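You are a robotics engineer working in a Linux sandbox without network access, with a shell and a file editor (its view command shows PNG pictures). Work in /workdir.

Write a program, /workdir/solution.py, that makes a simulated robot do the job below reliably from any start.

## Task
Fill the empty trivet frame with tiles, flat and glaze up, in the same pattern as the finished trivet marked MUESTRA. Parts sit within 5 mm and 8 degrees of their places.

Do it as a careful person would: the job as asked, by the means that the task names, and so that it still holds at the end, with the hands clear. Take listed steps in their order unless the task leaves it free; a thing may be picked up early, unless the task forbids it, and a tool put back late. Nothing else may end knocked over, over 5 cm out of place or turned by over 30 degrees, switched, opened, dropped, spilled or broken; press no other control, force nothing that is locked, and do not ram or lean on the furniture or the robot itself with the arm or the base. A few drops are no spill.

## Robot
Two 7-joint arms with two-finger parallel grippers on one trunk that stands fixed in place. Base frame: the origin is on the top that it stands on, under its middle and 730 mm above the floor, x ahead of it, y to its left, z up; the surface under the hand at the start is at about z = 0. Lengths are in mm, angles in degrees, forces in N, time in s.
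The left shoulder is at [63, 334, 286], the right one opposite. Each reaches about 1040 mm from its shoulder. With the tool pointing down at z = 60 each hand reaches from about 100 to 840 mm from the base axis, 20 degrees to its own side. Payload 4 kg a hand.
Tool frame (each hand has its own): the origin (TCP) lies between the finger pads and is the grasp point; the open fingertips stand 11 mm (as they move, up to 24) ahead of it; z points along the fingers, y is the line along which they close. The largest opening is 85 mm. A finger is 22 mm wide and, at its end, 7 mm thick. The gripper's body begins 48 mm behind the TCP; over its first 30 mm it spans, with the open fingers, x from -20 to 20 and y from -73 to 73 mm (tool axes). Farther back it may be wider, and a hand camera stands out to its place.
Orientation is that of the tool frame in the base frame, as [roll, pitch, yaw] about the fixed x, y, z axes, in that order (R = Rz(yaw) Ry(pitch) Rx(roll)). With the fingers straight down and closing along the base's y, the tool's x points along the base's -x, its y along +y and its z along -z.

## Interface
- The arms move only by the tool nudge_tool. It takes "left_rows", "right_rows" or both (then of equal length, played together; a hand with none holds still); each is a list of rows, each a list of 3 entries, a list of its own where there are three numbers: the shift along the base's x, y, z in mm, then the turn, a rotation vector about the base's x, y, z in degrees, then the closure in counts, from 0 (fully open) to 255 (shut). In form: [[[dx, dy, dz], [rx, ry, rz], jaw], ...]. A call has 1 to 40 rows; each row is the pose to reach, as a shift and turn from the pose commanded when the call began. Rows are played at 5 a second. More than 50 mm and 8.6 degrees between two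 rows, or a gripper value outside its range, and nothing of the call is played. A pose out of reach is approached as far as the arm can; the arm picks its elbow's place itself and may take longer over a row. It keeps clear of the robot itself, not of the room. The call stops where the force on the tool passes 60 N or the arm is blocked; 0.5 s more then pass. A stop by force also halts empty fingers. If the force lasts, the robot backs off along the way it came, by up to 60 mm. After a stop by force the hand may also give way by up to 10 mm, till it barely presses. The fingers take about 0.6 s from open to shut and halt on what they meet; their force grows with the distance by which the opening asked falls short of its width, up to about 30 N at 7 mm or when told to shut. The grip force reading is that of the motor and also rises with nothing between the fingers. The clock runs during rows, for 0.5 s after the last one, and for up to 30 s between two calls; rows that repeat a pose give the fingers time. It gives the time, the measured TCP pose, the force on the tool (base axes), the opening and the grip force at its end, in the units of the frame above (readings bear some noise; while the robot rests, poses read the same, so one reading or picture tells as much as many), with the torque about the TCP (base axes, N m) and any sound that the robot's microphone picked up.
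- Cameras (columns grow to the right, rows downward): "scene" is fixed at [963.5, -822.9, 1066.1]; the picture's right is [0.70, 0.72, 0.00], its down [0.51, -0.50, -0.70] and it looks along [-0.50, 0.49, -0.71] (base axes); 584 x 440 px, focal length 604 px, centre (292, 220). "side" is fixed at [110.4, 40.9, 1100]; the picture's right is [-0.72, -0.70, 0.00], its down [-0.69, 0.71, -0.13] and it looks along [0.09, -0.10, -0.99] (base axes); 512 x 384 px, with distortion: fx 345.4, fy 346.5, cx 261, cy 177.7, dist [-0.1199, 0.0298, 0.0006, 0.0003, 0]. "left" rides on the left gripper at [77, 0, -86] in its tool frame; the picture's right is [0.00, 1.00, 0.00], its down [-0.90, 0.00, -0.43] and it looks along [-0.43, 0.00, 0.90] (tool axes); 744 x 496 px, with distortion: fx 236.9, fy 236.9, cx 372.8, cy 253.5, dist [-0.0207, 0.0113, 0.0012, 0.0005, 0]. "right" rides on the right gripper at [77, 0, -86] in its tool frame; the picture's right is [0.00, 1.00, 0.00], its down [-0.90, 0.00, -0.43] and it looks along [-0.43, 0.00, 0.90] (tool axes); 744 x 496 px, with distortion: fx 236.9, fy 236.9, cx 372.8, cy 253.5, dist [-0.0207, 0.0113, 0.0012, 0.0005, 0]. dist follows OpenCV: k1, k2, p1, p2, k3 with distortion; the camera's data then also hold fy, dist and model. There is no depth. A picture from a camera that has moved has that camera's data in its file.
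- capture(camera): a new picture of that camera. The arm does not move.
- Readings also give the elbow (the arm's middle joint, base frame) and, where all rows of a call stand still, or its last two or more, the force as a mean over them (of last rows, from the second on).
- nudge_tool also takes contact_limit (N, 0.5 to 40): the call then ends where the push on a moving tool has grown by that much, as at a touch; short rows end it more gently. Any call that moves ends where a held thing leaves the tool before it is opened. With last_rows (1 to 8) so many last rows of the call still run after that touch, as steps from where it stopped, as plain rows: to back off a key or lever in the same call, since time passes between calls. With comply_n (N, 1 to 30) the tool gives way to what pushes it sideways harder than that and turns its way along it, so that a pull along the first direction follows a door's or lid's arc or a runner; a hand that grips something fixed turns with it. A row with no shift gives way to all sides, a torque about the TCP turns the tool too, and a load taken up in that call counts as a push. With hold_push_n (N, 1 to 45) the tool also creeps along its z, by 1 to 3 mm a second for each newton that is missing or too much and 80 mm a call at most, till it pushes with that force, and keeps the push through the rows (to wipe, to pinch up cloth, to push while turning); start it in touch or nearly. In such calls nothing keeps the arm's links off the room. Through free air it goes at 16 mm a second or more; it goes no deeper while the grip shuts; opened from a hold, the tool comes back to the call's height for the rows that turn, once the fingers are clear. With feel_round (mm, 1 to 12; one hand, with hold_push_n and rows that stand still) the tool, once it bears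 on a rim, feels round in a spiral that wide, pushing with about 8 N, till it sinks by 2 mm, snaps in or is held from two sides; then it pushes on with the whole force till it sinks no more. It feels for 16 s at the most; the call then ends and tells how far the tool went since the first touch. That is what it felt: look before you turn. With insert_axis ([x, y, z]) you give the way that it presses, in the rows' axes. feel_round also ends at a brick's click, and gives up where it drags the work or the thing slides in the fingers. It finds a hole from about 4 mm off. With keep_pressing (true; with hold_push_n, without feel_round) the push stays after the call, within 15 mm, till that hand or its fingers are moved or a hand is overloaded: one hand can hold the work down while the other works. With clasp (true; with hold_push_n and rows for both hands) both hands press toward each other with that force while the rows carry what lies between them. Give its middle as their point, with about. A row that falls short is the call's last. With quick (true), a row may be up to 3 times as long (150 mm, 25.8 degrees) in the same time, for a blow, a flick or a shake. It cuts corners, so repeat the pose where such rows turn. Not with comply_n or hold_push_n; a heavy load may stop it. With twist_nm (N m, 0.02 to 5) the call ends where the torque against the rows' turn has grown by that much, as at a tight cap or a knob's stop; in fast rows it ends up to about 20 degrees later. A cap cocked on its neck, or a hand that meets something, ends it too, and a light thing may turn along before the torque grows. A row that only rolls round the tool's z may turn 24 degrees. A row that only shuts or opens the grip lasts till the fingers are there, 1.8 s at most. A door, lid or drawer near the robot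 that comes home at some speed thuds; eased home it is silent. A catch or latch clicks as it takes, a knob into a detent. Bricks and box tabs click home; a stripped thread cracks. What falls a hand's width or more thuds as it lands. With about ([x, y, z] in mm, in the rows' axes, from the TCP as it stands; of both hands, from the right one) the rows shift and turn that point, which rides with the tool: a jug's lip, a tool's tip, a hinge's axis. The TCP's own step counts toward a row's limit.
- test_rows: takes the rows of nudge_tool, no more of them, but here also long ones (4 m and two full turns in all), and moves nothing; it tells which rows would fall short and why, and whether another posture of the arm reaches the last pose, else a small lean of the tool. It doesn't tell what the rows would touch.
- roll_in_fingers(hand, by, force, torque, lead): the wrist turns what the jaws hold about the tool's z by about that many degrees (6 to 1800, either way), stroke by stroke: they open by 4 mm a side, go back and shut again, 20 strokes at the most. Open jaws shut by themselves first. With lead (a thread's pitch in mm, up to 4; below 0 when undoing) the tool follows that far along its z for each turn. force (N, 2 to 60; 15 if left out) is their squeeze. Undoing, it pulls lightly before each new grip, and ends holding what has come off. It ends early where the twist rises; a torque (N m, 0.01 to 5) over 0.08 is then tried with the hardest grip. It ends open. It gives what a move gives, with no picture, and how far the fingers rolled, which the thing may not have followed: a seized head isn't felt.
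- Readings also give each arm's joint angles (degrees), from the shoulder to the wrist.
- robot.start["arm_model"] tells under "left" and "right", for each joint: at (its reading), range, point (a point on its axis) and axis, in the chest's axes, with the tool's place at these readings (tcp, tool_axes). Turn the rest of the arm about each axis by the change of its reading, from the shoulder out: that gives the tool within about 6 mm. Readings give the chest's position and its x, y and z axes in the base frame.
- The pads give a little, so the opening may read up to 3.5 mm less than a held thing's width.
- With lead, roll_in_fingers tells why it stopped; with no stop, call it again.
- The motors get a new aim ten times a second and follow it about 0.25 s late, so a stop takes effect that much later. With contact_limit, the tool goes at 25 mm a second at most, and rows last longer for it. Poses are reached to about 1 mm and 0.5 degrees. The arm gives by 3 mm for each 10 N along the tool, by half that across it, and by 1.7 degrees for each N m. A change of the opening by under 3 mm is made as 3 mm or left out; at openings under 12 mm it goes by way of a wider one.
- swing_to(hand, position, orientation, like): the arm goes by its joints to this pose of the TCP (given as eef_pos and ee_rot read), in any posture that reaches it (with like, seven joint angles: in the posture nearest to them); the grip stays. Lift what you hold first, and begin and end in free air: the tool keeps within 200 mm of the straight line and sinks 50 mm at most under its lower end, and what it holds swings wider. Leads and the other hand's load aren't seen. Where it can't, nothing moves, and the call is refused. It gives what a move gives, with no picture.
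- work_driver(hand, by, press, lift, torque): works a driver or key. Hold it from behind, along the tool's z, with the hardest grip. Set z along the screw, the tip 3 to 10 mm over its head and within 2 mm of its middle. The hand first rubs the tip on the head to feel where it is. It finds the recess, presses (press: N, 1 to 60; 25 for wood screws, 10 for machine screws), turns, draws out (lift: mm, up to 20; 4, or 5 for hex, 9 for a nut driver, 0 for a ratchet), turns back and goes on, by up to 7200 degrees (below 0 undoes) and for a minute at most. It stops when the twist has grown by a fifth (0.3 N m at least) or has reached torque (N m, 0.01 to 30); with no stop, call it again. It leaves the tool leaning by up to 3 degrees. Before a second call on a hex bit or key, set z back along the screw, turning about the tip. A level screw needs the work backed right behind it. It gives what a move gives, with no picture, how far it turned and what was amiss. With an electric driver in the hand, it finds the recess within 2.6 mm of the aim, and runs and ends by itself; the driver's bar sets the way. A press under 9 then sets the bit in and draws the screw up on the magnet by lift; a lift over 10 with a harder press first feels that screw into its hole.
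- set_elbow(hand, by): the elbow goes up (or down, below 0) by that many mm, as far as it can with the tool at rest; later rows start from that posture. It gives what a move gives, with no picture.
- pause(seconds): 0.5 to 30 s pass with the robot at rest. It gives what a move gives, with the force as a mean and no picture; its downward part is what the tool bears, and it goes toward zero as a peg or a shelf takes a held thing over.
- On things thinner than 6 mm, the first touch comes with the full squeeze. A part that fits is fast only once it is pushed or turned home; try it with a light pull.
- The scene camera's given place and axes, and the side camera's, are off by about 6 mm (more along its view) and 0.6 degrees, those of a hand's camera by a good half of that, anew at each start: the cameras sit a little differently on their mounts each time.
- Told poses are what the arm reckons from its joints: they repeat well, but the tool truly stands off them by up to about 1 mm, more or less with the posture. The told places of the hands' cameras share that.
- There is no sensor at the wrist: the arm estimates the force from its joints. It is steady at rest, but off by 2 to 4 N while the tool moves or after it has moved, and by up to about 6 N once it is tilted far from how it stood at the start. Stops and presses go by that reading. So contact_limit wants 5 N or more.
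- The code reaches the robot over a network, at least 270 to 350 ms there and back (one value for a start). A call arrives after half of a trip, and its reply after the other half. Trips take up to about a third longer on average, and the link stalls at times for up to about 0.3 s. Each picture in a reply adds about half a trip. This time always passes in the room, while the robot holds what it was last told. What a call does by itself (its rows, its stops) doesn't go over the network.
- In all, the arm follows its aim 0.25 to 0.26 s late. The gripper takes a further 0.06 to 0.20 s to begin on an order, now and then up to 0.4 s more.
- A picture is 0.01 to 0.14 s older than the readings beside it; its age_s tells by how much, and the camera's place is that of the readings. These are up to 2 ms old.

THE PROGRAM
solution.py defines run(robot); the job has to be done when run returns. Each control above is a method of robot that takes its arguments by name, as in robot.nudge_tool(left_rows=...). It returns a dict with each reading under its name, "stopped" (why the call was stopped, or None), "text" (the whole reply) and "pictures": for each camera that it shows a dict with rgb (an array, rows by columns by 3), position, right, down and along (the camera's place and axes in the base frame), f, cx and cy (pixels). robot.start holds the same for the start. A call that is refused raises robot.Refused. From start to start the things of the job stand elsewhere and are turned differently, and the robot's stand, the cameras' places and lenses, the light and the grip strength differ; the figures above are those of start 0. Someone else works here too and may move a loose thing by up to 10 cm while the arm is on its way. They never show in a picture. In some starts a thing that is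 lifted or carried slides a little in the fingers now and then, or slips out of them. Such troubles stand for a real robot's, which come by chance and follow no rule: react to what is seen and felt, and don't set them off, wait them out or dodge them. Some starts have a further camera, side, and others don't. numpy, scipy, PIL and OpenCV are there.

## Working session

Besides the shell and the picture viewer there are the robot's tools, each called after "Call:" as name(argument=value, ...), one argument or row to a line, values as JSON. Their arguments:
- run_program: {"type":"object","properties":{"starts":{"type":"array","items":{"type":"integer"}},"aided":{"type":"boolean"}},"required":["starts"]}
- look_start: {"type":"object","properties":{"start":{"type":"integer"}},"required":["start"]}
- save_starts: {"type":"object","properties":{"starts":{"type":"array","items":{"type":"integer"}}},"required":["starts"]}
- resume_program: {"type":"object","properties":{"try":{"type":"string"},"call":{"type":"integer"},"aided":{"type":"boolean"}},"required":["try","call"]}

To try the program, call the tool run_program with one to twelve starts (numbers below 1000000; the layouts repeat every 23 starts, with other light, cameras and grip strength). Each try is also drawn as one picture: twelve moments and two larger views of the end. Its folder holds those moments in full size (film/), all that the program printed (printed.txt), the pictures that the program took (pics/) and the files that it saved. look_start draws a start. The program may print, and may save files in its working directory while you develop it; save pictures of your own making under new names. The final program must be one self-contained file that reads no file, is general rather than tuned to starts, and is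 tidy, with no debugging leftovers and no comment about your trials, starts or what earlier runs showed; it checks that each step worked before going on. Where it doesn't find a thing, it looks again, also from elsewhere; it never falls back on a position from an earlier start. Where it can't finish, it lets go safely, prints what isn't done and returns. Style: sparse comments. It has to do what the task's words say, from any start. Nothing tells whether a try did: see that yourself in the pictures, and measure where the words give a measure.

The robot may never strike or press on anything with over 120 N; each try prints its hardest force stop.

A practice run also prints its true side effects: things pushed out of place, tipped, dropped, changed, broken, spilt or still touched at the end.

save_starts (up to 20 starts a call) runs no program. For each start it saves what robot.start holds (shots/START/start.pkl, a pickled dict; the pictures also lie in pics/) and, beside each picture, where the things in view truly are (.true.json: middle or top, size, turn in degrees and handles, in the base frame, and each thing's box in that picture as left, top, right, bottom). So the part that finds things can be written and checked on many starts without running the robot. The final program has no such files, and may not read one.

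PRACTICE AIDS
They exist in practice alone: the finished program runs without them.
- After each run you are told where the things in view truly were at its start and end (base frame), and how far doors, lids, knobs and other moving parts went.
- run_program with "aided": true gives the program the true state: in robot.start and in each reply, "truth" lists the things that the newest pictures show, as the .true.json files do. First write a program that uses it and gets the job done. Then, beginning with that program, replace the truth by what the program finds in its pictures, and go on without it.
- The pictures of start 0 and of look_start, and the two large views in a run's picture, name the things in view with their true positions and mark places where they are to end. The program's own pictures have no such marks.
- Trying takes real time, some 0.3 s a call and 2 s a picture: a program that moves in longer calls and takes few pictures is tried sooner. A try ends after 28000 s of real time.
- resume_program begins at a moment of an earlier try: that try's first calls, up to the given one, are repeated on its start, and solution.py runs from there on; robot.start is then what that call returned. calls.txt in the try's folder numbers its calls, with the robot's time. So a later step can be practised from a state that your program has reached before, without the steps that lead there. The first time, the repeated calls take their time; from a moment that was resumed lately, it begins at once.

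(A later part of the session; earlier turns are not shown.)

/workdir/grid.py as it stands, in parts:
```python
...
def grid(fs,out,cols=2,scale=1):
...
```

```bash
cd /workdir; mkdir -p src; cat > src/1_geometry.py <<'E'
"""Fill the empty trivet frame with tiles in the pattern of the sample.

The hand cameras find the frame, the sample and the tiles by fitting their edges. The
squares and every other diamond go in first, close to the walls, which leaves the play
of the joints to the last four diamonds. Lengths are in mm, angles in degrees.
"""
import copy
import itertools
from collections import Counter, namedtuple

import cv2
import numpy as np
from scipy.ndimage import gaussian_filter1d
from scipy.spatial.transform import Rotation

PITCH = 44.0  # side of a place in the star
JOINT = 1.2
THICK = 14.0
GLAZE = 0.6
BOARD = 8.0
FLOOR = 10.0
RIM = 17.0
LABEL = 58.0
INNER = 75.7  # half widths of a trivet
OUTER = 90.9
APEX = PITCH + JOINT * 0.5 ** 0.5
UP = np.array([0.0, 0.0, 1.0])


# ---------------------------------------------------------------- geometry

def unit(angle):
    return np.array([np.cos(np.radians(angle)), np.sin(np.radians(angle)), 0.0])


def bearing(vector):
    return np.degrees(np.arctan2(vector[1], vector[0]))


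def wrap(angle, period=360):
    return (angle + period / 2) % period - period / 2


def turn(vector):
    return cv2.Rodrigues(np.radians(np.asarray(vector, float)))[0]


def rotvec(matrix):
    return Rotation.from_matrix(matrix).as_rotvec(degrees=True)


def norm(vectors):
    return np.linalg.norm(vectors, axis=-1)


def tipping(axis):
    """The rotation vector that tips the vertical onto the axis."""
    side = np.array([-axis[1], axis[0], 0.0])
    return side / (norm(side) + 1e-12) * np.degrees(np.arctan2(norm(side), axis[2]))


class Pose:
    def __init__(self, p=(0, 0, 0), R=np.eye(3)):
        self.p, self.R = np.array(p, float), np.array(R, float)

    def __matmul__(self, other):
        if isinstance(other, Pose):
            return Pose(self @ other.p, self.R @ other.R)
        return np.asarray(other, float) @ self.R.T + self.p

    def inv(self):
        return Pose(-self.p @ self.R, self.R.T)

    def moved(self, shift, spin=(0, 0, 0)):
        return Pose(self.p + shift, turn(spin) @ self.R)

    def levelled(self, z):
        return flat([self.p[0], self.p[1], z], self.yaw)

    @property
    def yaw(self):
        return bearing(self.R[:, 0])

    @property
    def tilt(self):
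        return np.degrees(np.arccos(min(1.0, abs(self.R[2, 2]))))


def flat(p, yaw=0):
    return Pose(p, turn(UP * yaw))


def downward(p, heading):
    """A tool pose with the fingers down and the camera on the side of the heading."""
    return Pose(p, turn(UP * heading) @ np.diag([1.0, -1.0, -1.0]))


def hull(points):
    return cv2.convexHull(np.float32(points)[:, :2].copy())[:, 0].astype(float)


def normals(polygon):
    sides = np.roll(polygon, -1, 0) - polygon
    return np.c_[sides[:, 1], -sides[:, 0]] / (norm(sides)[:, None] + 1e-9)


def outside(polygon, points):
    """How far points lie beyond the sides of a convex polygon; negative inside."""
    n = normals(polygon)
    return (points[..., :2] @ n.T - (polygon * n).sum(1)).max(-1)


def gap(a, b, shifts):
    """The gap between two convex polygons for each shift of the first."""
    n = np.vstack([normals(a), -normals(b)])
    return ((b @ n.T).min(0) - (a @ n.T).max(0) - shifts @ n.T).max(-1)


def edge_points(corners, count, margin, sides=None):
    """Points along the sides of an anticlockwise polygon, and the sides' directions."""
    points, along = [], []
    for i in sides or range(len(corners)):
        side = corners[(i + 1) % len(corners)] - corners[i]
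        points += [corners[i] + side * t for t in np.linspace(margin, 1 - margin, count)]
        along += [side / norm(side)] * count
    return np.array(points), np.array(along)


class Shape:
    """A tile's form. The origin is the middle of the glaze."""

    def __init__(self, name, angle):
        half = np.radians(angle / 2)
        self.name = name
        self.width = PITCH * np.sin(2 * half) - JOINT
        long, short = self.width / 2 / np.sin(half), self.width / 2 / np.cos(half)
        self.corners = np.array([[long, 0, 0], [0, short, 0], [-long, 0, 0], [0, -short, 0]])
        self.solid = np.vstack([self.corners, self.corners - UP * THICK])
        self.points, self.along = edge_points(self.corners, 10, 0.14)
        self.face = np.vstack([self.points[::2] * 0.7, self.points[::4] * 0.35])
        self.period = 90 if angle == 90 else 180
        self.grips = [(side * angle / 2 + flip, self.width)
                      for side in (1, -1) for flip in (0, 180)]
        if angle < 90:
            self.grips += [(90, 2 * long), (-90, 2 * long)]


DIAMOND, SQUARE = Shape("diamond", 45), Shape("square", 90)


def square(half, z):
    return np.array([unit(45 + 90 * i) * half * 2 ** 0.5 + UP * z for i in range(4)])


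QUARTERS = [flat([0, 0, 0], 90 * i) for i in range(4)]
TRIANGLES = [q @ [[APEX, 0, RIM], [INNER, APEX - INNER, RIM], [INNER, INNER - APEX, RIM]]
             for q in QUARTERS]
WALLS = [hull(t) for t in TRIANGLES] + [
    hull(q @ [[x, y, 0] for x in (INNER, OUTER) for y in (-OUTER, OUTER)]) for q in QUARTERS]

Slot = namedtuple("Slot", "shape pose aim stage")


def make_slots():
    slots = []
    for quarter in QUARTERS:
        for stage, (shape, angle, radius, lean) in enumerate([
                (SQUARE, 45, PITCH * (1 + 0.5 ** 0.5), [0.6, 0.6, 0]),
                (DIAMOND, 22.5, PITCH * np.cos(np.pi / 8), [0.0, 0.0, 0]),
                (DIAMOND, 67.5, PITCH * np.cos(np.pi / 8), [0.0, 0.0, 0])]):
            pose = flat(unit(angle) * radius + UP * (FLOOR + THICK), angle)
            slots.append(Slot(shape, quarter @ pose, quarter @ pose.moved(lean), stage))
    return slots


SLOTS = make_slots()


def fingertip(opening):
    """How far the fingertips stand ahead of the TCP."""
    return float(np.interp(opening, [0, 15, 30, 44, 55, 65, 75, 85],
                           [23.7, 23.9, 23.2, 21.7, 19.8, 17.5, 14.6, 11.0]))


def finger_sections(opening):
    """Cuts through one finger from the tip back: tool z, half width, inner y, outer y."""
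    tip, half = fingertip(opening), opening / 2
    return [(tip, 11, half, half + 7), (tip - 20, 11, half, half + 10),
            (tip - 38, 13, half, half + 14), (tip - 46, 14, 0.9 * half, half + 31),
            (-50, 20, 0.6 * half, 47 + 0.6 * half), (-70, 20, 0, 62 + 0.2 * half)]


E
cat > src/2_vision.py <<'E'
# ---------------------------------------------------------------- vision

COLOURS = ("yellow", "green", "blue", "black")
TABLE_RGB = np.array([157.0, 178.0, 161.0])
CONTRAST = {"yellow": (0.2, 0.8, -1.1), "green": (-0.7, 1.2, -0.6), "blue": (-0.3, -0.75, 1.1),
            "black": (-1.0, -0.5, 0.9), "rim": (0.3, -0.9, -0.3), "cream": (0.3, 0.4, 0.3)}

Fit = namedtuple("Fit", "pose seen support cost")


def shrink(mask, size):
    return cv2.erode(mask.astype(np.uint8), np.ones((size, size), np.uint8)) > 0


def hsv(rgb):
    return cv2.split(cv2.cvtColor(cv2.GaussianBlur(rgb, (0, 0), 0.7), cv2.COLOR_RGB2HSV))


class View:
    """A hand camera's picture, balanced on the table's colour and sorted by material."""

    def __init__(self, picture, tool, opening, mount):
        self.tool, self.cam = tool, tool @ mount
        self.focal = np.array([picture["f"], picture.get("fy", picture["f"])])
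        self.centre = np.array([picture["cx"], picture["cy"]])
        self.dist = np.array(picture.get("dist", np.zeros(5)), float)
        self.rgb = np.float32(picture["rgb"])
        self.clear = self.beside_gripper(opening)
        hue, sat, val = hsv(self.rgb)
        table = self.clear & (hue > 75) & (hue < 190) & (sat > 0.06) & (sat < 0.27) & (val > 80)
        if table.sum() > 4000:
            self.rgb *= np.float32(TABLE_RGB / np.median(self.rgb[table], axis=0))
            hue, sat, val = hsv(self.rgb)
        greenish = (hue > 85) & (hue < 178)
        self.masks = {name: mask & self.clear for name, mask in {
            "yellow": (hue > 33) & (hue < 54) & (sat > 0.57) & (val > 75),
            "green": greenish & (sat > 0.31) & (val > 35),
            "blue": (hue > 205) & (hue < 250) & (sat > 0.3) & (val > 50),
            "black": (sat < 0.24) & (val < 90) & ~(greenish & (sat > 0.07)),
            "table": greenish & (sat > 0.05) & (sat <= 0.31) & (val > 60),
            "wood": (hue > 12) & (hue < 34) & (sat > 0.22) & (sat < 0.62),
        }.items()}

    def beside_gripper(self, opening):
        mask = np.ones(self.rgb.shape[:2], np.uint8)
        cuts = finger_sections(opening)
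        parts = list(zip(cuts, cuts[1:])) + [[(-62, 32, 0, 40), (-70, 32, 0, 40)]]
        for side, part in itertools.product((1, -1), parts):
            self.paint(mask, self.tool @ [[x, side * y, z] for z, width, inner, outer in part
                                          for x in (-width, width) for y in (inner, outer)], 0)
        mask[[0, -1]] = mask[:, [0, -1]] = 0
        return mask > 0

    def within(self, pose):
        """The same picture in the coordinates of the given pose."""
        view = copy.copy(self)
        view.cam, view.tool = pose.inv() @ self.cam, pose.inv() @ self.tool
        return view

    def without(self, solids):
        """The same picture with all that the solids hide masked out."""
        view, mask = copy.copy(self), self.clear.astype(np.uint8)
        for solid in solids:
            self.paint(mask, solid, 0)
        view.clear = mask > 0
        return view

    def paint(self, mask, solid, value):
        pixels = self.project(solid)
        if np.abs(pixels).max() < 2e4:
            cv2.fillConvexPoly(mask, np.int32(hull(pixels).round()), value)

    def project(self, points):
        q = (points - self.cam.p) @ self.cam.R
        depth = np.maximum(q[..., 2], 1e-3)
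        x, y = np.clip(q[..., 0] / depth, -9, 9), np.clip(q[..., 1] / depth, -9, 9)
        k1, k2, p1, p2, k3 = self.dist
        r = x * x + y * y
        gain = 1 + r * (k1 + r * (k2 + r * k3))
        return np.stack([x * gain + 2 * p1 * x * y + p2 * (r + 2 * x * x),
                         y * gain + p1 * (r + 2 * y * y) + 2 * p2 * x * y],
                        -1) * self.focal + self.centre

    def ideal(self, pixels):
        scaled = (np.asarray(pixels, float) - self.centre) / self.focal
        return cv2.undistortPoints(scaled[:, None], np.eye(3), self.dist)[:, 0]

    def on_plane(self, pixels, z):
        rays = np.c_[self.ideal(pixels), np.ones(len(pixels))] @ self.cam.R.T
        return self.cam.p + rays * (z - self.cam.p[2]) / np.minimum(rays[:, 2:], -1e-3)

    def at(self, mask, pixels):
        cols = np.clip(pixels[..., 0].round(), 0, mask.shape[1] - 1).astype(int)
        rows = np.clip(pixels[..., 1].round(), 0, mask.shape[0] - 1).astype(int)
        return mask[rows, cols]

    def sees(self, points):
        return self.at(self.clear, self.project(points))

    def shows(self, material, points):
        pixels = self.project(points)
        return self.at(self.masks[material], pixels) & self.at(self.clear, pixels)

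    def find_edges(self, points, along, material, reach):
        """Seek the material's border across each point: pixels, normals, visible, found."""
        pixels = self.project(points)
        tangent = self.project(points + along * 0.5) - pixels
        tangent /= norm(tangent)[:, None] + 1e-9
        normal = np.c_[-tangent[:, 1], tangent[:, 0]]
        steps = np.arange(-reach - 3.5, reach + 3.6, 0.5)
        line = pixels[:, None] + normal[:, None] * steps[:, None]
        profile = np.mean([cv2.remap(self.rgb, np.float32(line + tangent[:, None] * side), None,
                                     cv2.INTER_LINEAR) for side in (-1.2, 0, 1.2)], axis=0)
        slope = -gaussian_filter1d(profile @ CONTRAST[material], 1.4, axis=1, order=1)
        if material in self.masks:
            slope *= self.at(self.masks[material], line - normal[:, None] * 3)
        index = (slope * (1 - 0.3 * (steps / reach) ** 2))[:, 7:-7].argmax(1) + 7
        rows = np.arange(len(points))
        window = profile[rows[:, None], index[:, None] + np.arange(-7, 7)]

        # Unmix the colours, so that neither a dark joint nor a bare flank shifts the edge.
        inner, outer = window[:, :2].mean(1), window[:, -2:].mean(1)
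        flank = np.array([60.0, 34.0, 22.0]) * (material in self.masks)
        spread = outer[:, :, None] * outer[:, None] + np.outer(flank, flank) + 150 * np.eye(3)
        weight = np.linalg.solve(spread, (inner - outer)[..., None])
        share = ((window - outer[:, None]) @ weight)[..., 0]
        share /= share[:, :2].mean(1, keepdims=True) + 1e-9
        offset = steps[index] - 3.75 + 0.5 * np.clip(2 * share - 0.5, 0, 1).sum(1)
        edge = pixels + normal * offset[:, None]
        visible = self.at(self.clear, pixels - 4 * normal) & self.at(self.clear, pixels + 4 * normal)
        return edge, normal, visible, visible & (slope[rows, index] > 2)

    def linearise(self, points, edge, normal, pivot):
        """Edge errors in pixels and their slopes by a shift and a turn about the pivot."""
        pixels = self.project(points)
        nudged = self.project(points[:, None] + 0.01 * np.eye(3)) - pixels[:, None]
        slope = (nudged * normal[:, None]).sum(2) / 0.01
        return (((edge - pixels) * normal).sum(1),
                np.c_[slope, np.radians(np.cross(points - pivot, slope))])


def facing(view, pose, points, along):
    """Above zero where the flank under an edge is turned toward the camera."""
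    sight = pose.inv() @ view.cam.p - points
    return (np.cross(along, UP) * sight).sum(1) / norm(sight)


def tile_edges(shape, colour):
    def edges(view, pose):
        sunk = GLAZE * (facing(view, pose, shape.points, shape.along) > 0)
        return [(shape.points - sunk[:, None] * UP, shape.along, colour)]
    return edges


RIM_EDGES = edge_points(square(OUTER, RIM), 24, 0.04)
TRIANGLE_EDGES = np.concatenate([edge_points(t, 8, 0.18) for t in TRIANGLES], axis=1)
BASE_EDGES = np.concatenate([edge_points(t, 10, 0.25, [1]) for t in TRIANGLES], axis=1)


def trivet_edges(cream):
    def edges(view, pose):
        points, along = RIM_EDGES
        far = facing(view, pose, points, along) < -0.03
        return [(points[far], along[far], "rim"), (*cream, "cream")]
    return edges


def measure(edges, pose, view, reach):
    """The model's points that were found, their pixels and normals, and the visible count."""
    parts, visible = [], 0
    for points, along, material in edges(view, pose):
        if len(points):
            edge, normal, shown, found = view.find_edges(
                pose @ points, along @ pose.R.T, material, reach)
            parts.append((points[found], edge[found], normal[found]))
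            visible += shown.sum()
    return [np.concatenate(column) for column in zip(*parts)] + [visible]


def fit(edges, pose, views, slack, reaches=(5, 2), prior=None):
    """Fit a pose to the edges in the views; slack is how far it may stray from the prior."""
    prior, stiffness = prior or pose, 1 / np.square(slack, dtype=float)
    for reach in reaches:
        found = [measure(edges, pose, view, reach) for view in views]
        for scale in (reach / 2, reach / 3, reach / 5):
            error, slope = (np.concatenate(part) for part in zip(*[
                view.linearise(pose @ points, edge, normal, pose.p)
                for view, (points, edge, normal, _) in zip(views, found)]))
            weighted = slope.T / (1 + (error / scale) ** 2) / 0.4 ** 2
            stray = np.r_[pose.p - prior.p, rotvec(pose.R @ prior.R.T)]
            step = np.linalg.solve(weighted @ slope + np.diag(stiffness),
                                   weighted @ error - stiffness * stray)
            pose = pose.moved(step[:3], step[3:])
    seen = sum(part[3] for part in found)
    error = np.abs(error - slope @ step)
    misfit = np.minimum(error, 1.2) @ np.minimum(error, 1.2) + 1.44 * (seen - len(error))
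    return Fit(pose, seen, (error < 0.9).sum() / max(seen, 1),
               (misfit + 0.16 * stiffness @ (stray + step) ** 2) / max(seen, 1))


def fit_trivet(view, pose, cream=BASE_EDGES, reaches=(8, 4, 2)):
    return fit(trivet_edges(cream), pose.levelled(0), [view],
               (20, 20, 0.7, 0.2, 0.2, 10), reaches)


def find_trivets(view, table):
    """The poses of all trivets in the view, from a template of rim and triangles."""
    cell = 3.0
    steps = np.arange(-450, 451, cell)
    ground = np.dstack(np.meshgrid(steps + view.cam.p[0], steps + view.cam.p[1], [RIM]))
    usable = view.sees(ground) & (outside(table, ground) < 0)
    light = np.clip((view.at(view.rgb[..., 1], view.project(ground)) - 60) / 80, 0, 1)
    light = np.float32(np.where(usable, light, 0.5))
    patch = np.dstack(np.meshgrid(*[np.arange(-47, 48) * cell] * 2, [0.0]))
    yaws, scores = np.arange(-45, 45, 3), []
    for yaw in yaws:
        local = flat([0, 0, 0], -yaw) @ patch
        far, near = np.abs(local[..., :2]).max(2), np.abs(local[..., :2]).min(2)
        parts = [((far < INNER) & (far - near > APEX), 1.0),
                 ((far > INNER) & (far < OUTER), -1.6), ((far > OUTER) & (far < OUTER + 9), 0.6)]
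        kernel = sum(part * weight / part.sum() for part, weight in parts)
        scores.append(cv2.filter2D(light, -1, np.float32(kernel)))
    score, best_yaw = np.max(scores, 0) * usable, yaws[np.argmax(scores, 0)]
    poses = []
    for _ in range(5):
        peak = np.unravel_index(score.argmax(), score.shape)
        if score[peak] < 0.6:
            break
        start = flat(ground[peak] - UP * RIM, best_yaw[peak])
        result = fit(trivet_edges(BASE_EDGES), start, [view], (20, 20, 4, 0.6, 0.6, 10), (8, 4, 2))
        good = result.seen > 50 and result.support > 0.62
        poses += [result.pose.levelled(0)] if good else []
        score[norm(ground - ground[peak]) < (170 if good else 25)] = 0
    return poses


def read_pattern(view, trivet):
    """The colour in each slot: None where there is no tile, '?' where it is hidden."""
    pattern = []
    for slot in SLOTS:
        face = trivet @ slot.pose @ slot.shape.face
        count, colour = max((view.shows(colour, face).sum(), colour) for colour in COLOURS)
        visible = view.sees(face).sum()
        pattern.append("?" if visible < len(face) / 2 else colour if count > visible / 2 else None)
    return pattern


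def blob_corners(outline):
    """The four corners of a parallelogram's outline, anticlockwise as seen."""
    points = hull(outline)
    spans = norm(points[:, None] - points)
    a, b = points[list(np.unravel_index(spans.argmax(), spans.shape))]
    side = (points - a) @ [a[1] - b[1], b[0] - a[0]]
    return np.array([a, points[side.argmax()], b, points[side.argmin()]])


def tile_guesses(view, shape, pixels):
    """Poses, level and tilted, that put the shape's corners near the given pixels."""
    ground = view.on_plane(pixels, BOARD + THICK)
    middle = ground.mean(0)
    first = int(norm(ground[1] - ground[3]) > norm(ground[0] - ground[2]))
    yield flat(middle, bearing(ground[first] - ground[first + 2]))
    ideal = np.ascontiguousarray(view.ideal(np.roll(pixels, -first, 0)))
    for spin in cv2.solvePnPGeneric(shape.corners, ideal, np.eye(3), None,
                                    flags=cv2.SOLVEPNP_IPPE)[1]:
        if np.isfinite(spin).all():
            yield Pose(middle, view.cam.R @ cv2.Rodrigues(spin)[0])


def fit_tile(views, shape, colour, guess, reaches=(5, 3, 2)):
    """Fit a tile freely, and lay it flat where that explains the pictures as well."""
    edges = tile_edges(shape, colour)
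    free = fit(edges, guess, views, (8, 8, 6, 15, 15, 10), reaches)
    top = min((THICK, BOARD + THICK, FLOOR + THICK), key=lambda z: abs(z - free.pose.p[2]))
    if free.pose.tilt < 9 and abs(top - free.pose.p[2]) < 6:
        level = fit(edges, free.pose.levelled(top), views, (8, 8, 0.01, 0.01, 0.01, 10), (4, 2))
        if level.cost < free.cost + 0.06 or (free.pose.tilt < 3 and abs(top - free.pose.p[2]) < 2):
            return level
    return free


def calibrate(mount, sightings):
    """Refine a camera's mount from views of trivets: (view, trivet pose, cream edges)."""
    start = mount
    trivets = list({id(pose): pose for _, pose, _ in sightings}.values())
    numbers = [trivets.index(pose) for _, pose, _ in sightings]
    jitter = np.diag(np.square([0.3] * 3 + [0.12] * 3))
    stiffness = 1 / np.square([3] * 3 + [0.4] * 3 + [20, 20, 0.1, 0.02, 0.02, 10] * len(trivets))
    for _ in range(3):
        matrix, vector = np.diag(stiffness), np.zeros(len(stiffness))
        vector[:6] = -stiffness[:6] * np.r_[mount.p - start.p, rotvec(mount.R @ start.R.T)]
        for (view, _, cream), number in zip(sightings, numbers):
            view.cam, trivet, edges = view.tool @ mount, trivets[number], trivet_edges(cream)
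            own = fit(edges, trivet, [view], (9, 9, 5, 1, 1, 3), (10, 5, 2))
            if own.support < 0.6 or own.seen < 50:
                continue
            points, edge, normal, _ = measure(edges, own.pose, view, 2)
            keep = np.abs(view.linearise(own.pose @ points, edge, normal, trivet.p)[0]) < 0.6
            line = (trivet @ points[keep], edge[keep], normal[keep])
            error, by_camera = view.linearise(*line, view.cam.p)
            slope = np.zeros((len(error), len(vector)))
            slope[:, :6] = -by_camera @ np.kron(np.eye(2), view.tool.R)
            slope[:, 6 + 6 * number:12 + 6 * number] = view.linearise(*line, trivet.p)[1]
            noise = 0.4 ** 2 * np.eye(len(error)) + by_camera @ jitter @ by_camera.T
            weighted = np.linalg.solve(noise, slope).T
            matrix, vector = matrix + weighted @ slope, vector + weighted @ error
        steps = np.linalg.solve(matrix, vector).reshape(-1, 2, 3)
        mount = mount.moved(*steps[0])
        trivets = [pose.moved(*step).levelled(0) for pose, step in zip(trivets, steps[1:])]
    return mount


E
cat > dev/t1.py <<'E'
import pickle,time,sys
exec(open('src/1_geometry.py').read()+open('src/2_vision.py').read())
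sys.path.insert(0,'.'); from grid import grid
np.set_printoptions(precision=2,suppress=True,linewidth=170)
M0=Pose([77,0,-86.4],Rotation.from_euler('xyz',[-25.47,0,90],degrees=True).as_matrix())
def mk(o,h,m=M0): return View(o['pictures'][h],Pose(o[h+'_eef_pos'],Rotation.from_euler('xyz',o[h+'_ee_rot'],degrees=True).as_matrix()),o[h+'_opening'],m)
TAB=hull(np.array([[-100,-850],[750,-850],[750,600],[-100,600]]))
def seg(v):
    im=np.zeros(v.rgb.shape,np.uint8); im[v.clear]=255
    for k,c in dict(table=(170,200,170),wood=(60,90,140),yellow=(0,220,255),green=(0,140,0),blue=(255,0,0),black=(90,0,90)).items(): im[v.masks[k]]=c
    return im
def P(p): return f'{p.p} y{p.yaw:.2f} t{tipping(p.R[:,2]*np.sign(p.R[2,2]))[:2]}'
if __name__=='__main__':
    ims=[]
    for r in ('004_start0','004_start23'):
        L=pickle.load(open(f'runs/{r}/log.pkl','rb'))
        t=time.time(); vs=[mk(o,c) for _,c,o in L[:4]]; t1=time.time(); fr=find_trivets(vs[0],TAB); t2=time.time(); print([P(f) for f in fr])
        m=calibrate(M0,[(v,fr[0],TRIANGLE_EDGES) for v in vs]); print(m.p-M0.p,rotvec(m.R@M0.R.T),t1-t,t2-t1,time.time()-t2)
        for i,(t,c,o) in enumerate(L[:28]):
            if t in('frame','after','over'):
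                f=fit_trivet(mk(o,c,m),fr[0],TRIANGLE_EDGES); print(i,t,P(f.pose),f.seen,round(f.support,2),round(f.cost,3))
        ims+=[seg(mk(L[i][2],'left',m)) for i in (6,22,28)]
    L=pickle.load(open(f'runs/005_start15/log.pkl','rb'))
    for t,c,o in L[:6]:
        v=mk(o,c); ims.append(seg(v)); print([(P(f),''.join((k or '-')[0] for k in read_pattern(v,f))) for f in find_trivets(v,TAB)])
    grid(ims,'v/a.png',3,.6)
E
python3 dev/t1.py
```

```text
['[249.17 -94.67   0.  ] y-1.31 t[-0.  0.]']
[ 2.09 -0.28  3.16] [-0.25  0.01 -0.  ] 0.18405628204345703 0.3239748477935791 0.2683448791503906
0 frame [251.27 -94.93  -0.01] y-1.33 t[0.12 0.06] 169 0.97 0.094
1 frame [251.15 -94.93  -0.12] y-1.43 t[0.1  0.15] 176 0.96 0.103
2 frame [251.01 -94.82  -0.03] y-1.45 t[0.13 0.14] 172 0.97 0.09
3 frame [251.12 -94.7    0.13] y-1.29 t[0.26 0.1 ] 176 1.0 0.037
8 over [251.06 -94.95  -0.24] y-1.36 t[0.22 0.06] 98 0.93 0.143
11 after [251.37 -94.9    0.41] y-1.46 t[0.3 0. ] 113 1.0 0.026
16 over [251.04 -95.52   0.09] y-1.45 t[ 0.23 -0.04] 84 0.94 0.122
19 after [250.95 -95.18   0.26] y-1.41 t[0.15 0.03] 104 0.89 0.17
24 over [251.16 -95.04   0.08] y-1.52 t[0.15 0.12] 100 0.86 0.257
27 after [251.36 -95.25   0.46] y-1.47 t[0.25 0.01] 128 0.96 0.117
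['[ 249.99 -100.1     0.  ] y-1.58 t[-0.  0.]']
[ 2.14 -3.01 -1.9 ] [0.28 0.05 0.07] 0.17938756942749023 0.3115193843841553 0.2313241958618164
0 frame [252.25 -96.15  -0.14] y-1.66 t[ 0.01 -0.06] 169 1.0 0.043
1 frame [252.23 -96.13   0.03] y-1.72 t[0.06 0.01] 175 0.97 0.079
2 frame [252.36 -95.99  -0.02] y-1.75 t[ 0.08 -0.03] 173 0.99 0.07
3 frame [252.39 -96.07   0.02] y-1.60 t[0.03 0.01] 173 1.0 0.036
8 over [252.27 -96.07   0.13] y-1.65 t[-0.03 -0.01] 92 0.91 0.166
11 after [252.42 -96.12   0.26] y-1.73 t[0.08 0.01] 110 0.93 0.124
16 over [252.08 -95.84  -0.31] y-1.69 t[-0.02  0.05] 89 0.91 0.201
19 after [252.38 -96.27   0.07] y-1.74 t[-0.01 -0.02] 109 0.98 0.055
24 over [252.2  -95.69  -0.05] y-1.98 t[0.04 0.06] 98 0.92 0.186
27 after [252.31 -96.18   0.33] y-1.72 t[ 0.08 -0.04] 125 1.0 0.047
[]
[('[ 228.15 -244.83    0.  ] y-8.67 t[-0.  0.]', '------------')]
[]
[]
[('[ 232.34 -245.88    0.  ] y-8.05 t[-0.  0.]', '------------')]
[('[ 231.1  -244.24    0.  ] y-7.99 t[-0.  0.]', '------------')]
```

View /workdir/v/a.png

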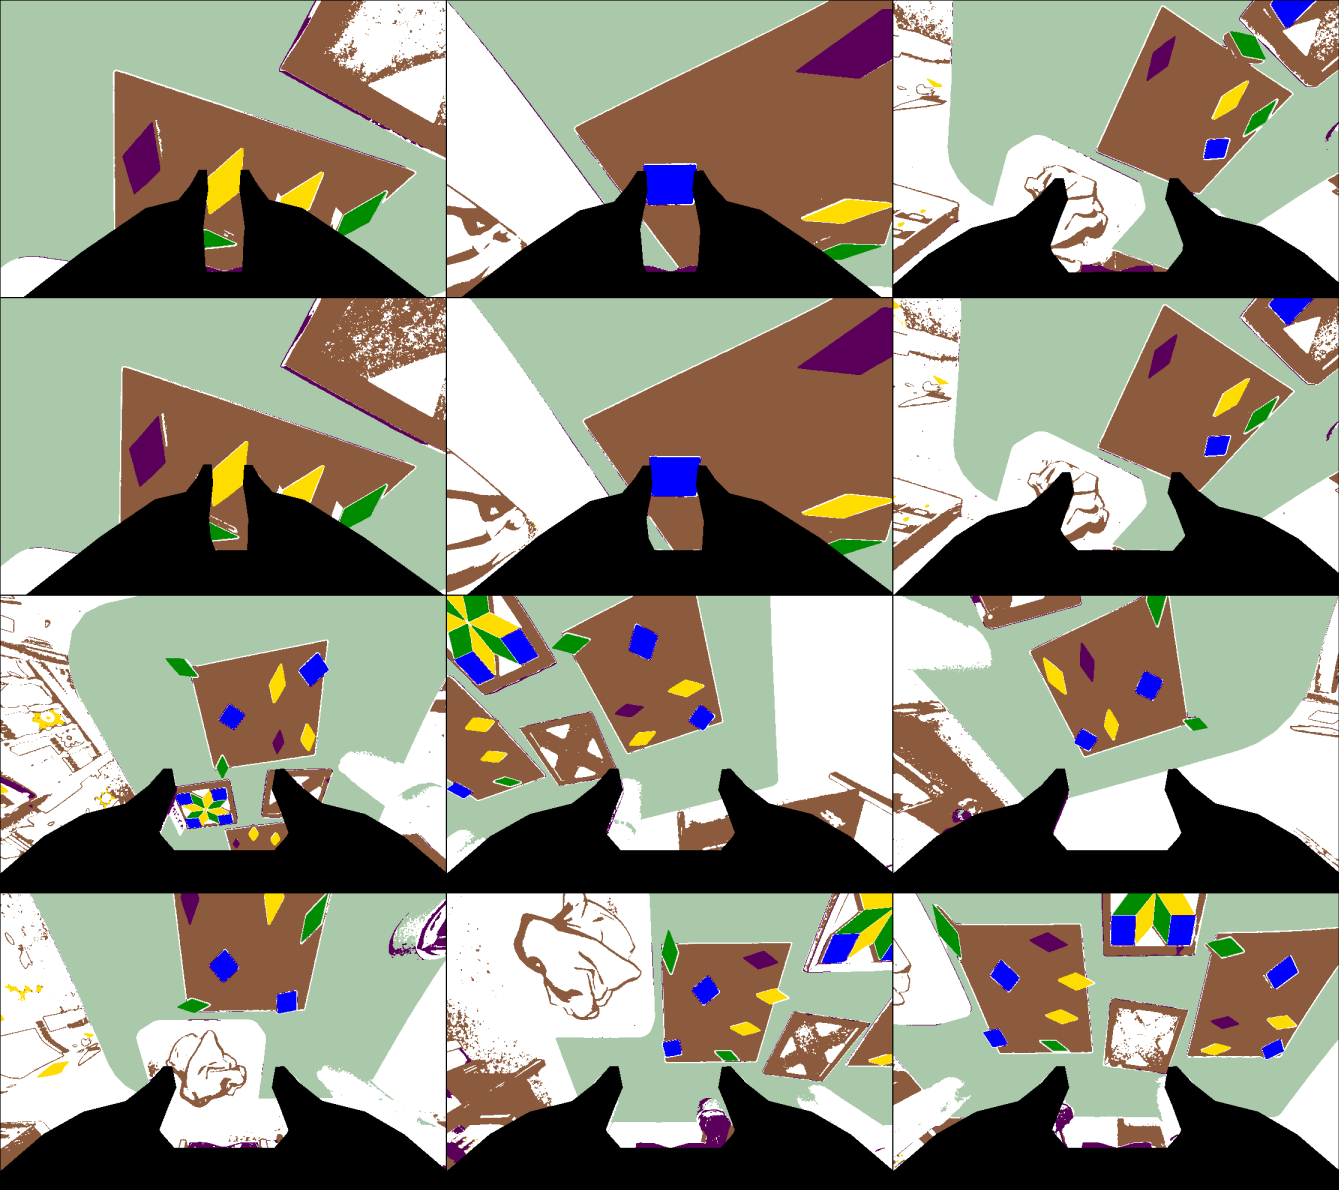

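```bash
cd /workdir && ls && ls src dev runs && cat src/1_geometry.py
```

```text
base.py
col.py
dev
grid.py
mont.py
pics
runs
shots
solution.py
src
start0
tr.py
v
dev:
ba.py
prof.py
t1.py
tub.py

runs:
003_start0
004_start0
004_start23
005_start15

src:
1_geometry.py
2_vision.py
"""Fill the empty trivet frame with tiles in the pattern of the sample.

The hand cameras find the frame, the sample and the tiles by fitting their edges. The
squares and every other diamond go in first, close to the walls, which leaves the play
of the joints to the last four diamonds. Lengths are in mm, angles in degrees.
"""
import copy
import itertools
from collections import Counter, namedtuple

import cv2
import numpy as np
from scipy.ndimage import gaussian_filter1d
from scipy.spatial.transform import Rotation

PITCH = 44.0  # side of a place in the star
JOINT = 1.2
THICK = 14.0
GLAZE = 0.6
BOARD = 8.0
FLOOR = 10.0
RIM = 17.0
LABEL = 58.0
INNER = 75.7  # half widths of a trivet
OUTER = 90.9
APEX = PITCH + JOINT * 0.5 ** 0.5
UP = np.array([0.0, 0.0, 1.0])


# ---------------------------------------------------------------- geometry

def unit(angle):
    return np.array([np.cos(np.radians(angle)), np.sin(np.radians(angle)), 0.0])


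def bearing(vector):
    return np.degrees(np.arctan2(vector[1], vector[0]))


def wrap(angle, period=360):
    return (angle + period / 2) % period - period / 2


def turn(vector):
    return cv2.Rodrigues(np.radians(np.asarray(vector, float)))[0]


def rotvec(matrix):
    return Rotation.from_matrix(matrix).as_rotvec(degrees=True)


def norm(vectors):
    return np.linalg.norm(vectors, axis=-1)


def tipping(axis):
    """The rotation vector that tips the vertical onto the axis."""
    side = np.array([-axis[1], axis[0], 0.0])
    return side / (norm(side) + 1e-12) * np.degrees(np.arctan2(norm(side), axis[2]))


class Pose:
    def __init__(self, p=(0, 0, 0), R=np.eye(3)):
        self.p, self.R = np.array(p, float), np.array(R, float)

    def __matmul__(self, other):
        if isinstance(other, Pose):
            return Pose(self @ other.p, self.R @ other.R)
        return np.asarray(other, float) @ self.R.T + self.p

    def inv(self):
        return Pose(-self.p @ self.R, self.R.T)

    def moved(self, shift, spin=(0, 0, 0)):
        return Pose(self.p + shift, turn(spin) @ self.R)

    def levelled(self, z):
        return flat([self.p[0], self.p[1], z], self.yaw)

    @property
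    def yaw(self):
        return bearing(self.R[:, 0])

    @property
    def tilt(self):
        return np.degrees(np.arccos(min(1.0, abs(self.R[2, 2]))))


def flat(p, yaw=0):
    return Pose(p, turn(UP * yaw))


def downward(p, heading):
    """A tool pose with the fingers down and the camera on the side of the heading."""
    return Pose(p, turn(UP * heading) @ np.diag([1.0, -1.0, -1.0]))


def hull(points):
    return cv2.convexHull(np.float32(points)[:, :2].copy())[:, 0].astype(float)


def normals(polygon):
    sides = np.roll(polygon, -1, 0) - polygon
    return np.c_[sides[:, 1], -sides[:, 0]] / (norm(sides)[:, None] + 1e-9)


def outside(polygon, points):
    """How far points lie beyond the sides of a convex polygon; negative inside."""
    n = normals(polygon)
    return (points[..., :2] @ n.T - (polygon * n).sum(1)).max(-1)


def gap(a, b, shifts):
    """The gap between two convex polygons for each shift of the first."""
    n = np.vstack([normals(a), -normals(b)])
    return ((b @ n.T).min(0) - (a @ n.T).max(0) - shifts @ n.T).max(-1)


def edge_points(corners, count, margin, sides=None):
    """Points along the sides of an anticlockwise polygon, and the sides' directions."""
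    points, along = [], []
    for i in sides or range(len(corners)):
        side = corners[(i + 1) % len(corners)] - corners[i]
        points += [corners[i] + side * t for t in np.linspace(margin, 1 - margin, count)]
        along += [side / norm(side)] * count
    return np.array(points), np.array(along)


class Shape:
    """A tile's form. The origin is the middle of the glaze."""

    def __init__(self, name, angle):
        half = np.radians(angle / 2)
        self.name = name
        self.width = PITCH * np.sin(2 * half) - JOINT
        long, short = self.width / 2 / np.sin(half), self.width / 2 / np.cos(half)
        self.corners = np.array([[long, 0, 0], [0, short, 0], [-long, 0, 0], [0, -short, 0]])
        self.solid = np.vstack([self.corners, self.corners - UP * THICK])
        self.points, self.along = edge_points(self.corners, 10, 0.14)
        self.face = np.vstack([self.points[::2] * 0.7, self.points[::4] * 0.35])
        self.period = 90 if angle == 90 else 180
        self.grips = [(side * angle / 2 + flip, self.width)
                      for side in (1, -1) for flip in (0, 180)]
        if angle < 90:
            self.grips += [(90, 2 * long), (-90, 2 * long)]


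DIAMOND, SQUARE = Shape("diamond", 45), Shape("square", 90)


def square(half, z):
    return np.array([unit(45 + 90 * i) * half * 2 ** 0.5 + UP * z for i in range(4)])


QUARTERS = [flat([0, 0, 0], 90 * i) for i in range(4)]
TRIANGLES = [q @ [[APEX, 0, RIM], [INNER, APEX - INNER, RIM], [INNER, INNER - APEX, RIM]]
             for q in QUARTERS]
WALLS = [hull(t) for t in TRIANGLES] + [
    hull(q @ [[x, y, 0] for x in (INNER, OUTER) for y in (-OUTER, OUTER)]) for q in QUARTERS]

Slot = namedtuple("Slot", "shape pose aim stage")


def make_slots():
    slots = []
    for quarter in QUARTERS:
        for stage, (shape, angle, radius, lean) in enumerate([
                (SQUARE, 45, PITCH * (1 + 0.5 ** 0.5), [0.6, 0.6, 0]),
                (DIAMOND, 22.5, PITCH * np.cos(np.pi / 8), [0.0, 0.0, 0]),
                (DIAMOND, 67.5, PITCH * np.cos(np.pi / 8), [0.0, 0.0, 0])]):
            pose = flat(unit(angle) * radius + UP * (FLOOR + THICK), angle)
            slots.append(Slot(shape, quarter @ pose, quarter @ pose.moved(lean), stage))
    return slots


SLOTS = make_slots()


def fingertip(opening):
    """How far the fingertips stand ahead of the TCP."""
    return float(np.interp(opening, [0, 15, 30, 44, 55, 65, 75, 85],
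                           [23.7, 23.9, 23.2, 21.7, 19.8, 17.5, 14.6, 11.0]))


def finger_sections(opening):
    """Cuts through one finger from the tip back: tool z, half width, inner y, outer y."""
    tip, half = fingertip(opening), opening / 2
    return [(tip, 11, half, half + 7), (tip - 20, 11, half, half + 10),
            (tip - 38, 13, half, half + 14), (tip - 46, 14, 0.9 * half, half + 31),
            (-50, 20, 0.6 * half, 47 + 0.6 * half), (-70, 20, 0, 62 + 0.2 * half)]
```

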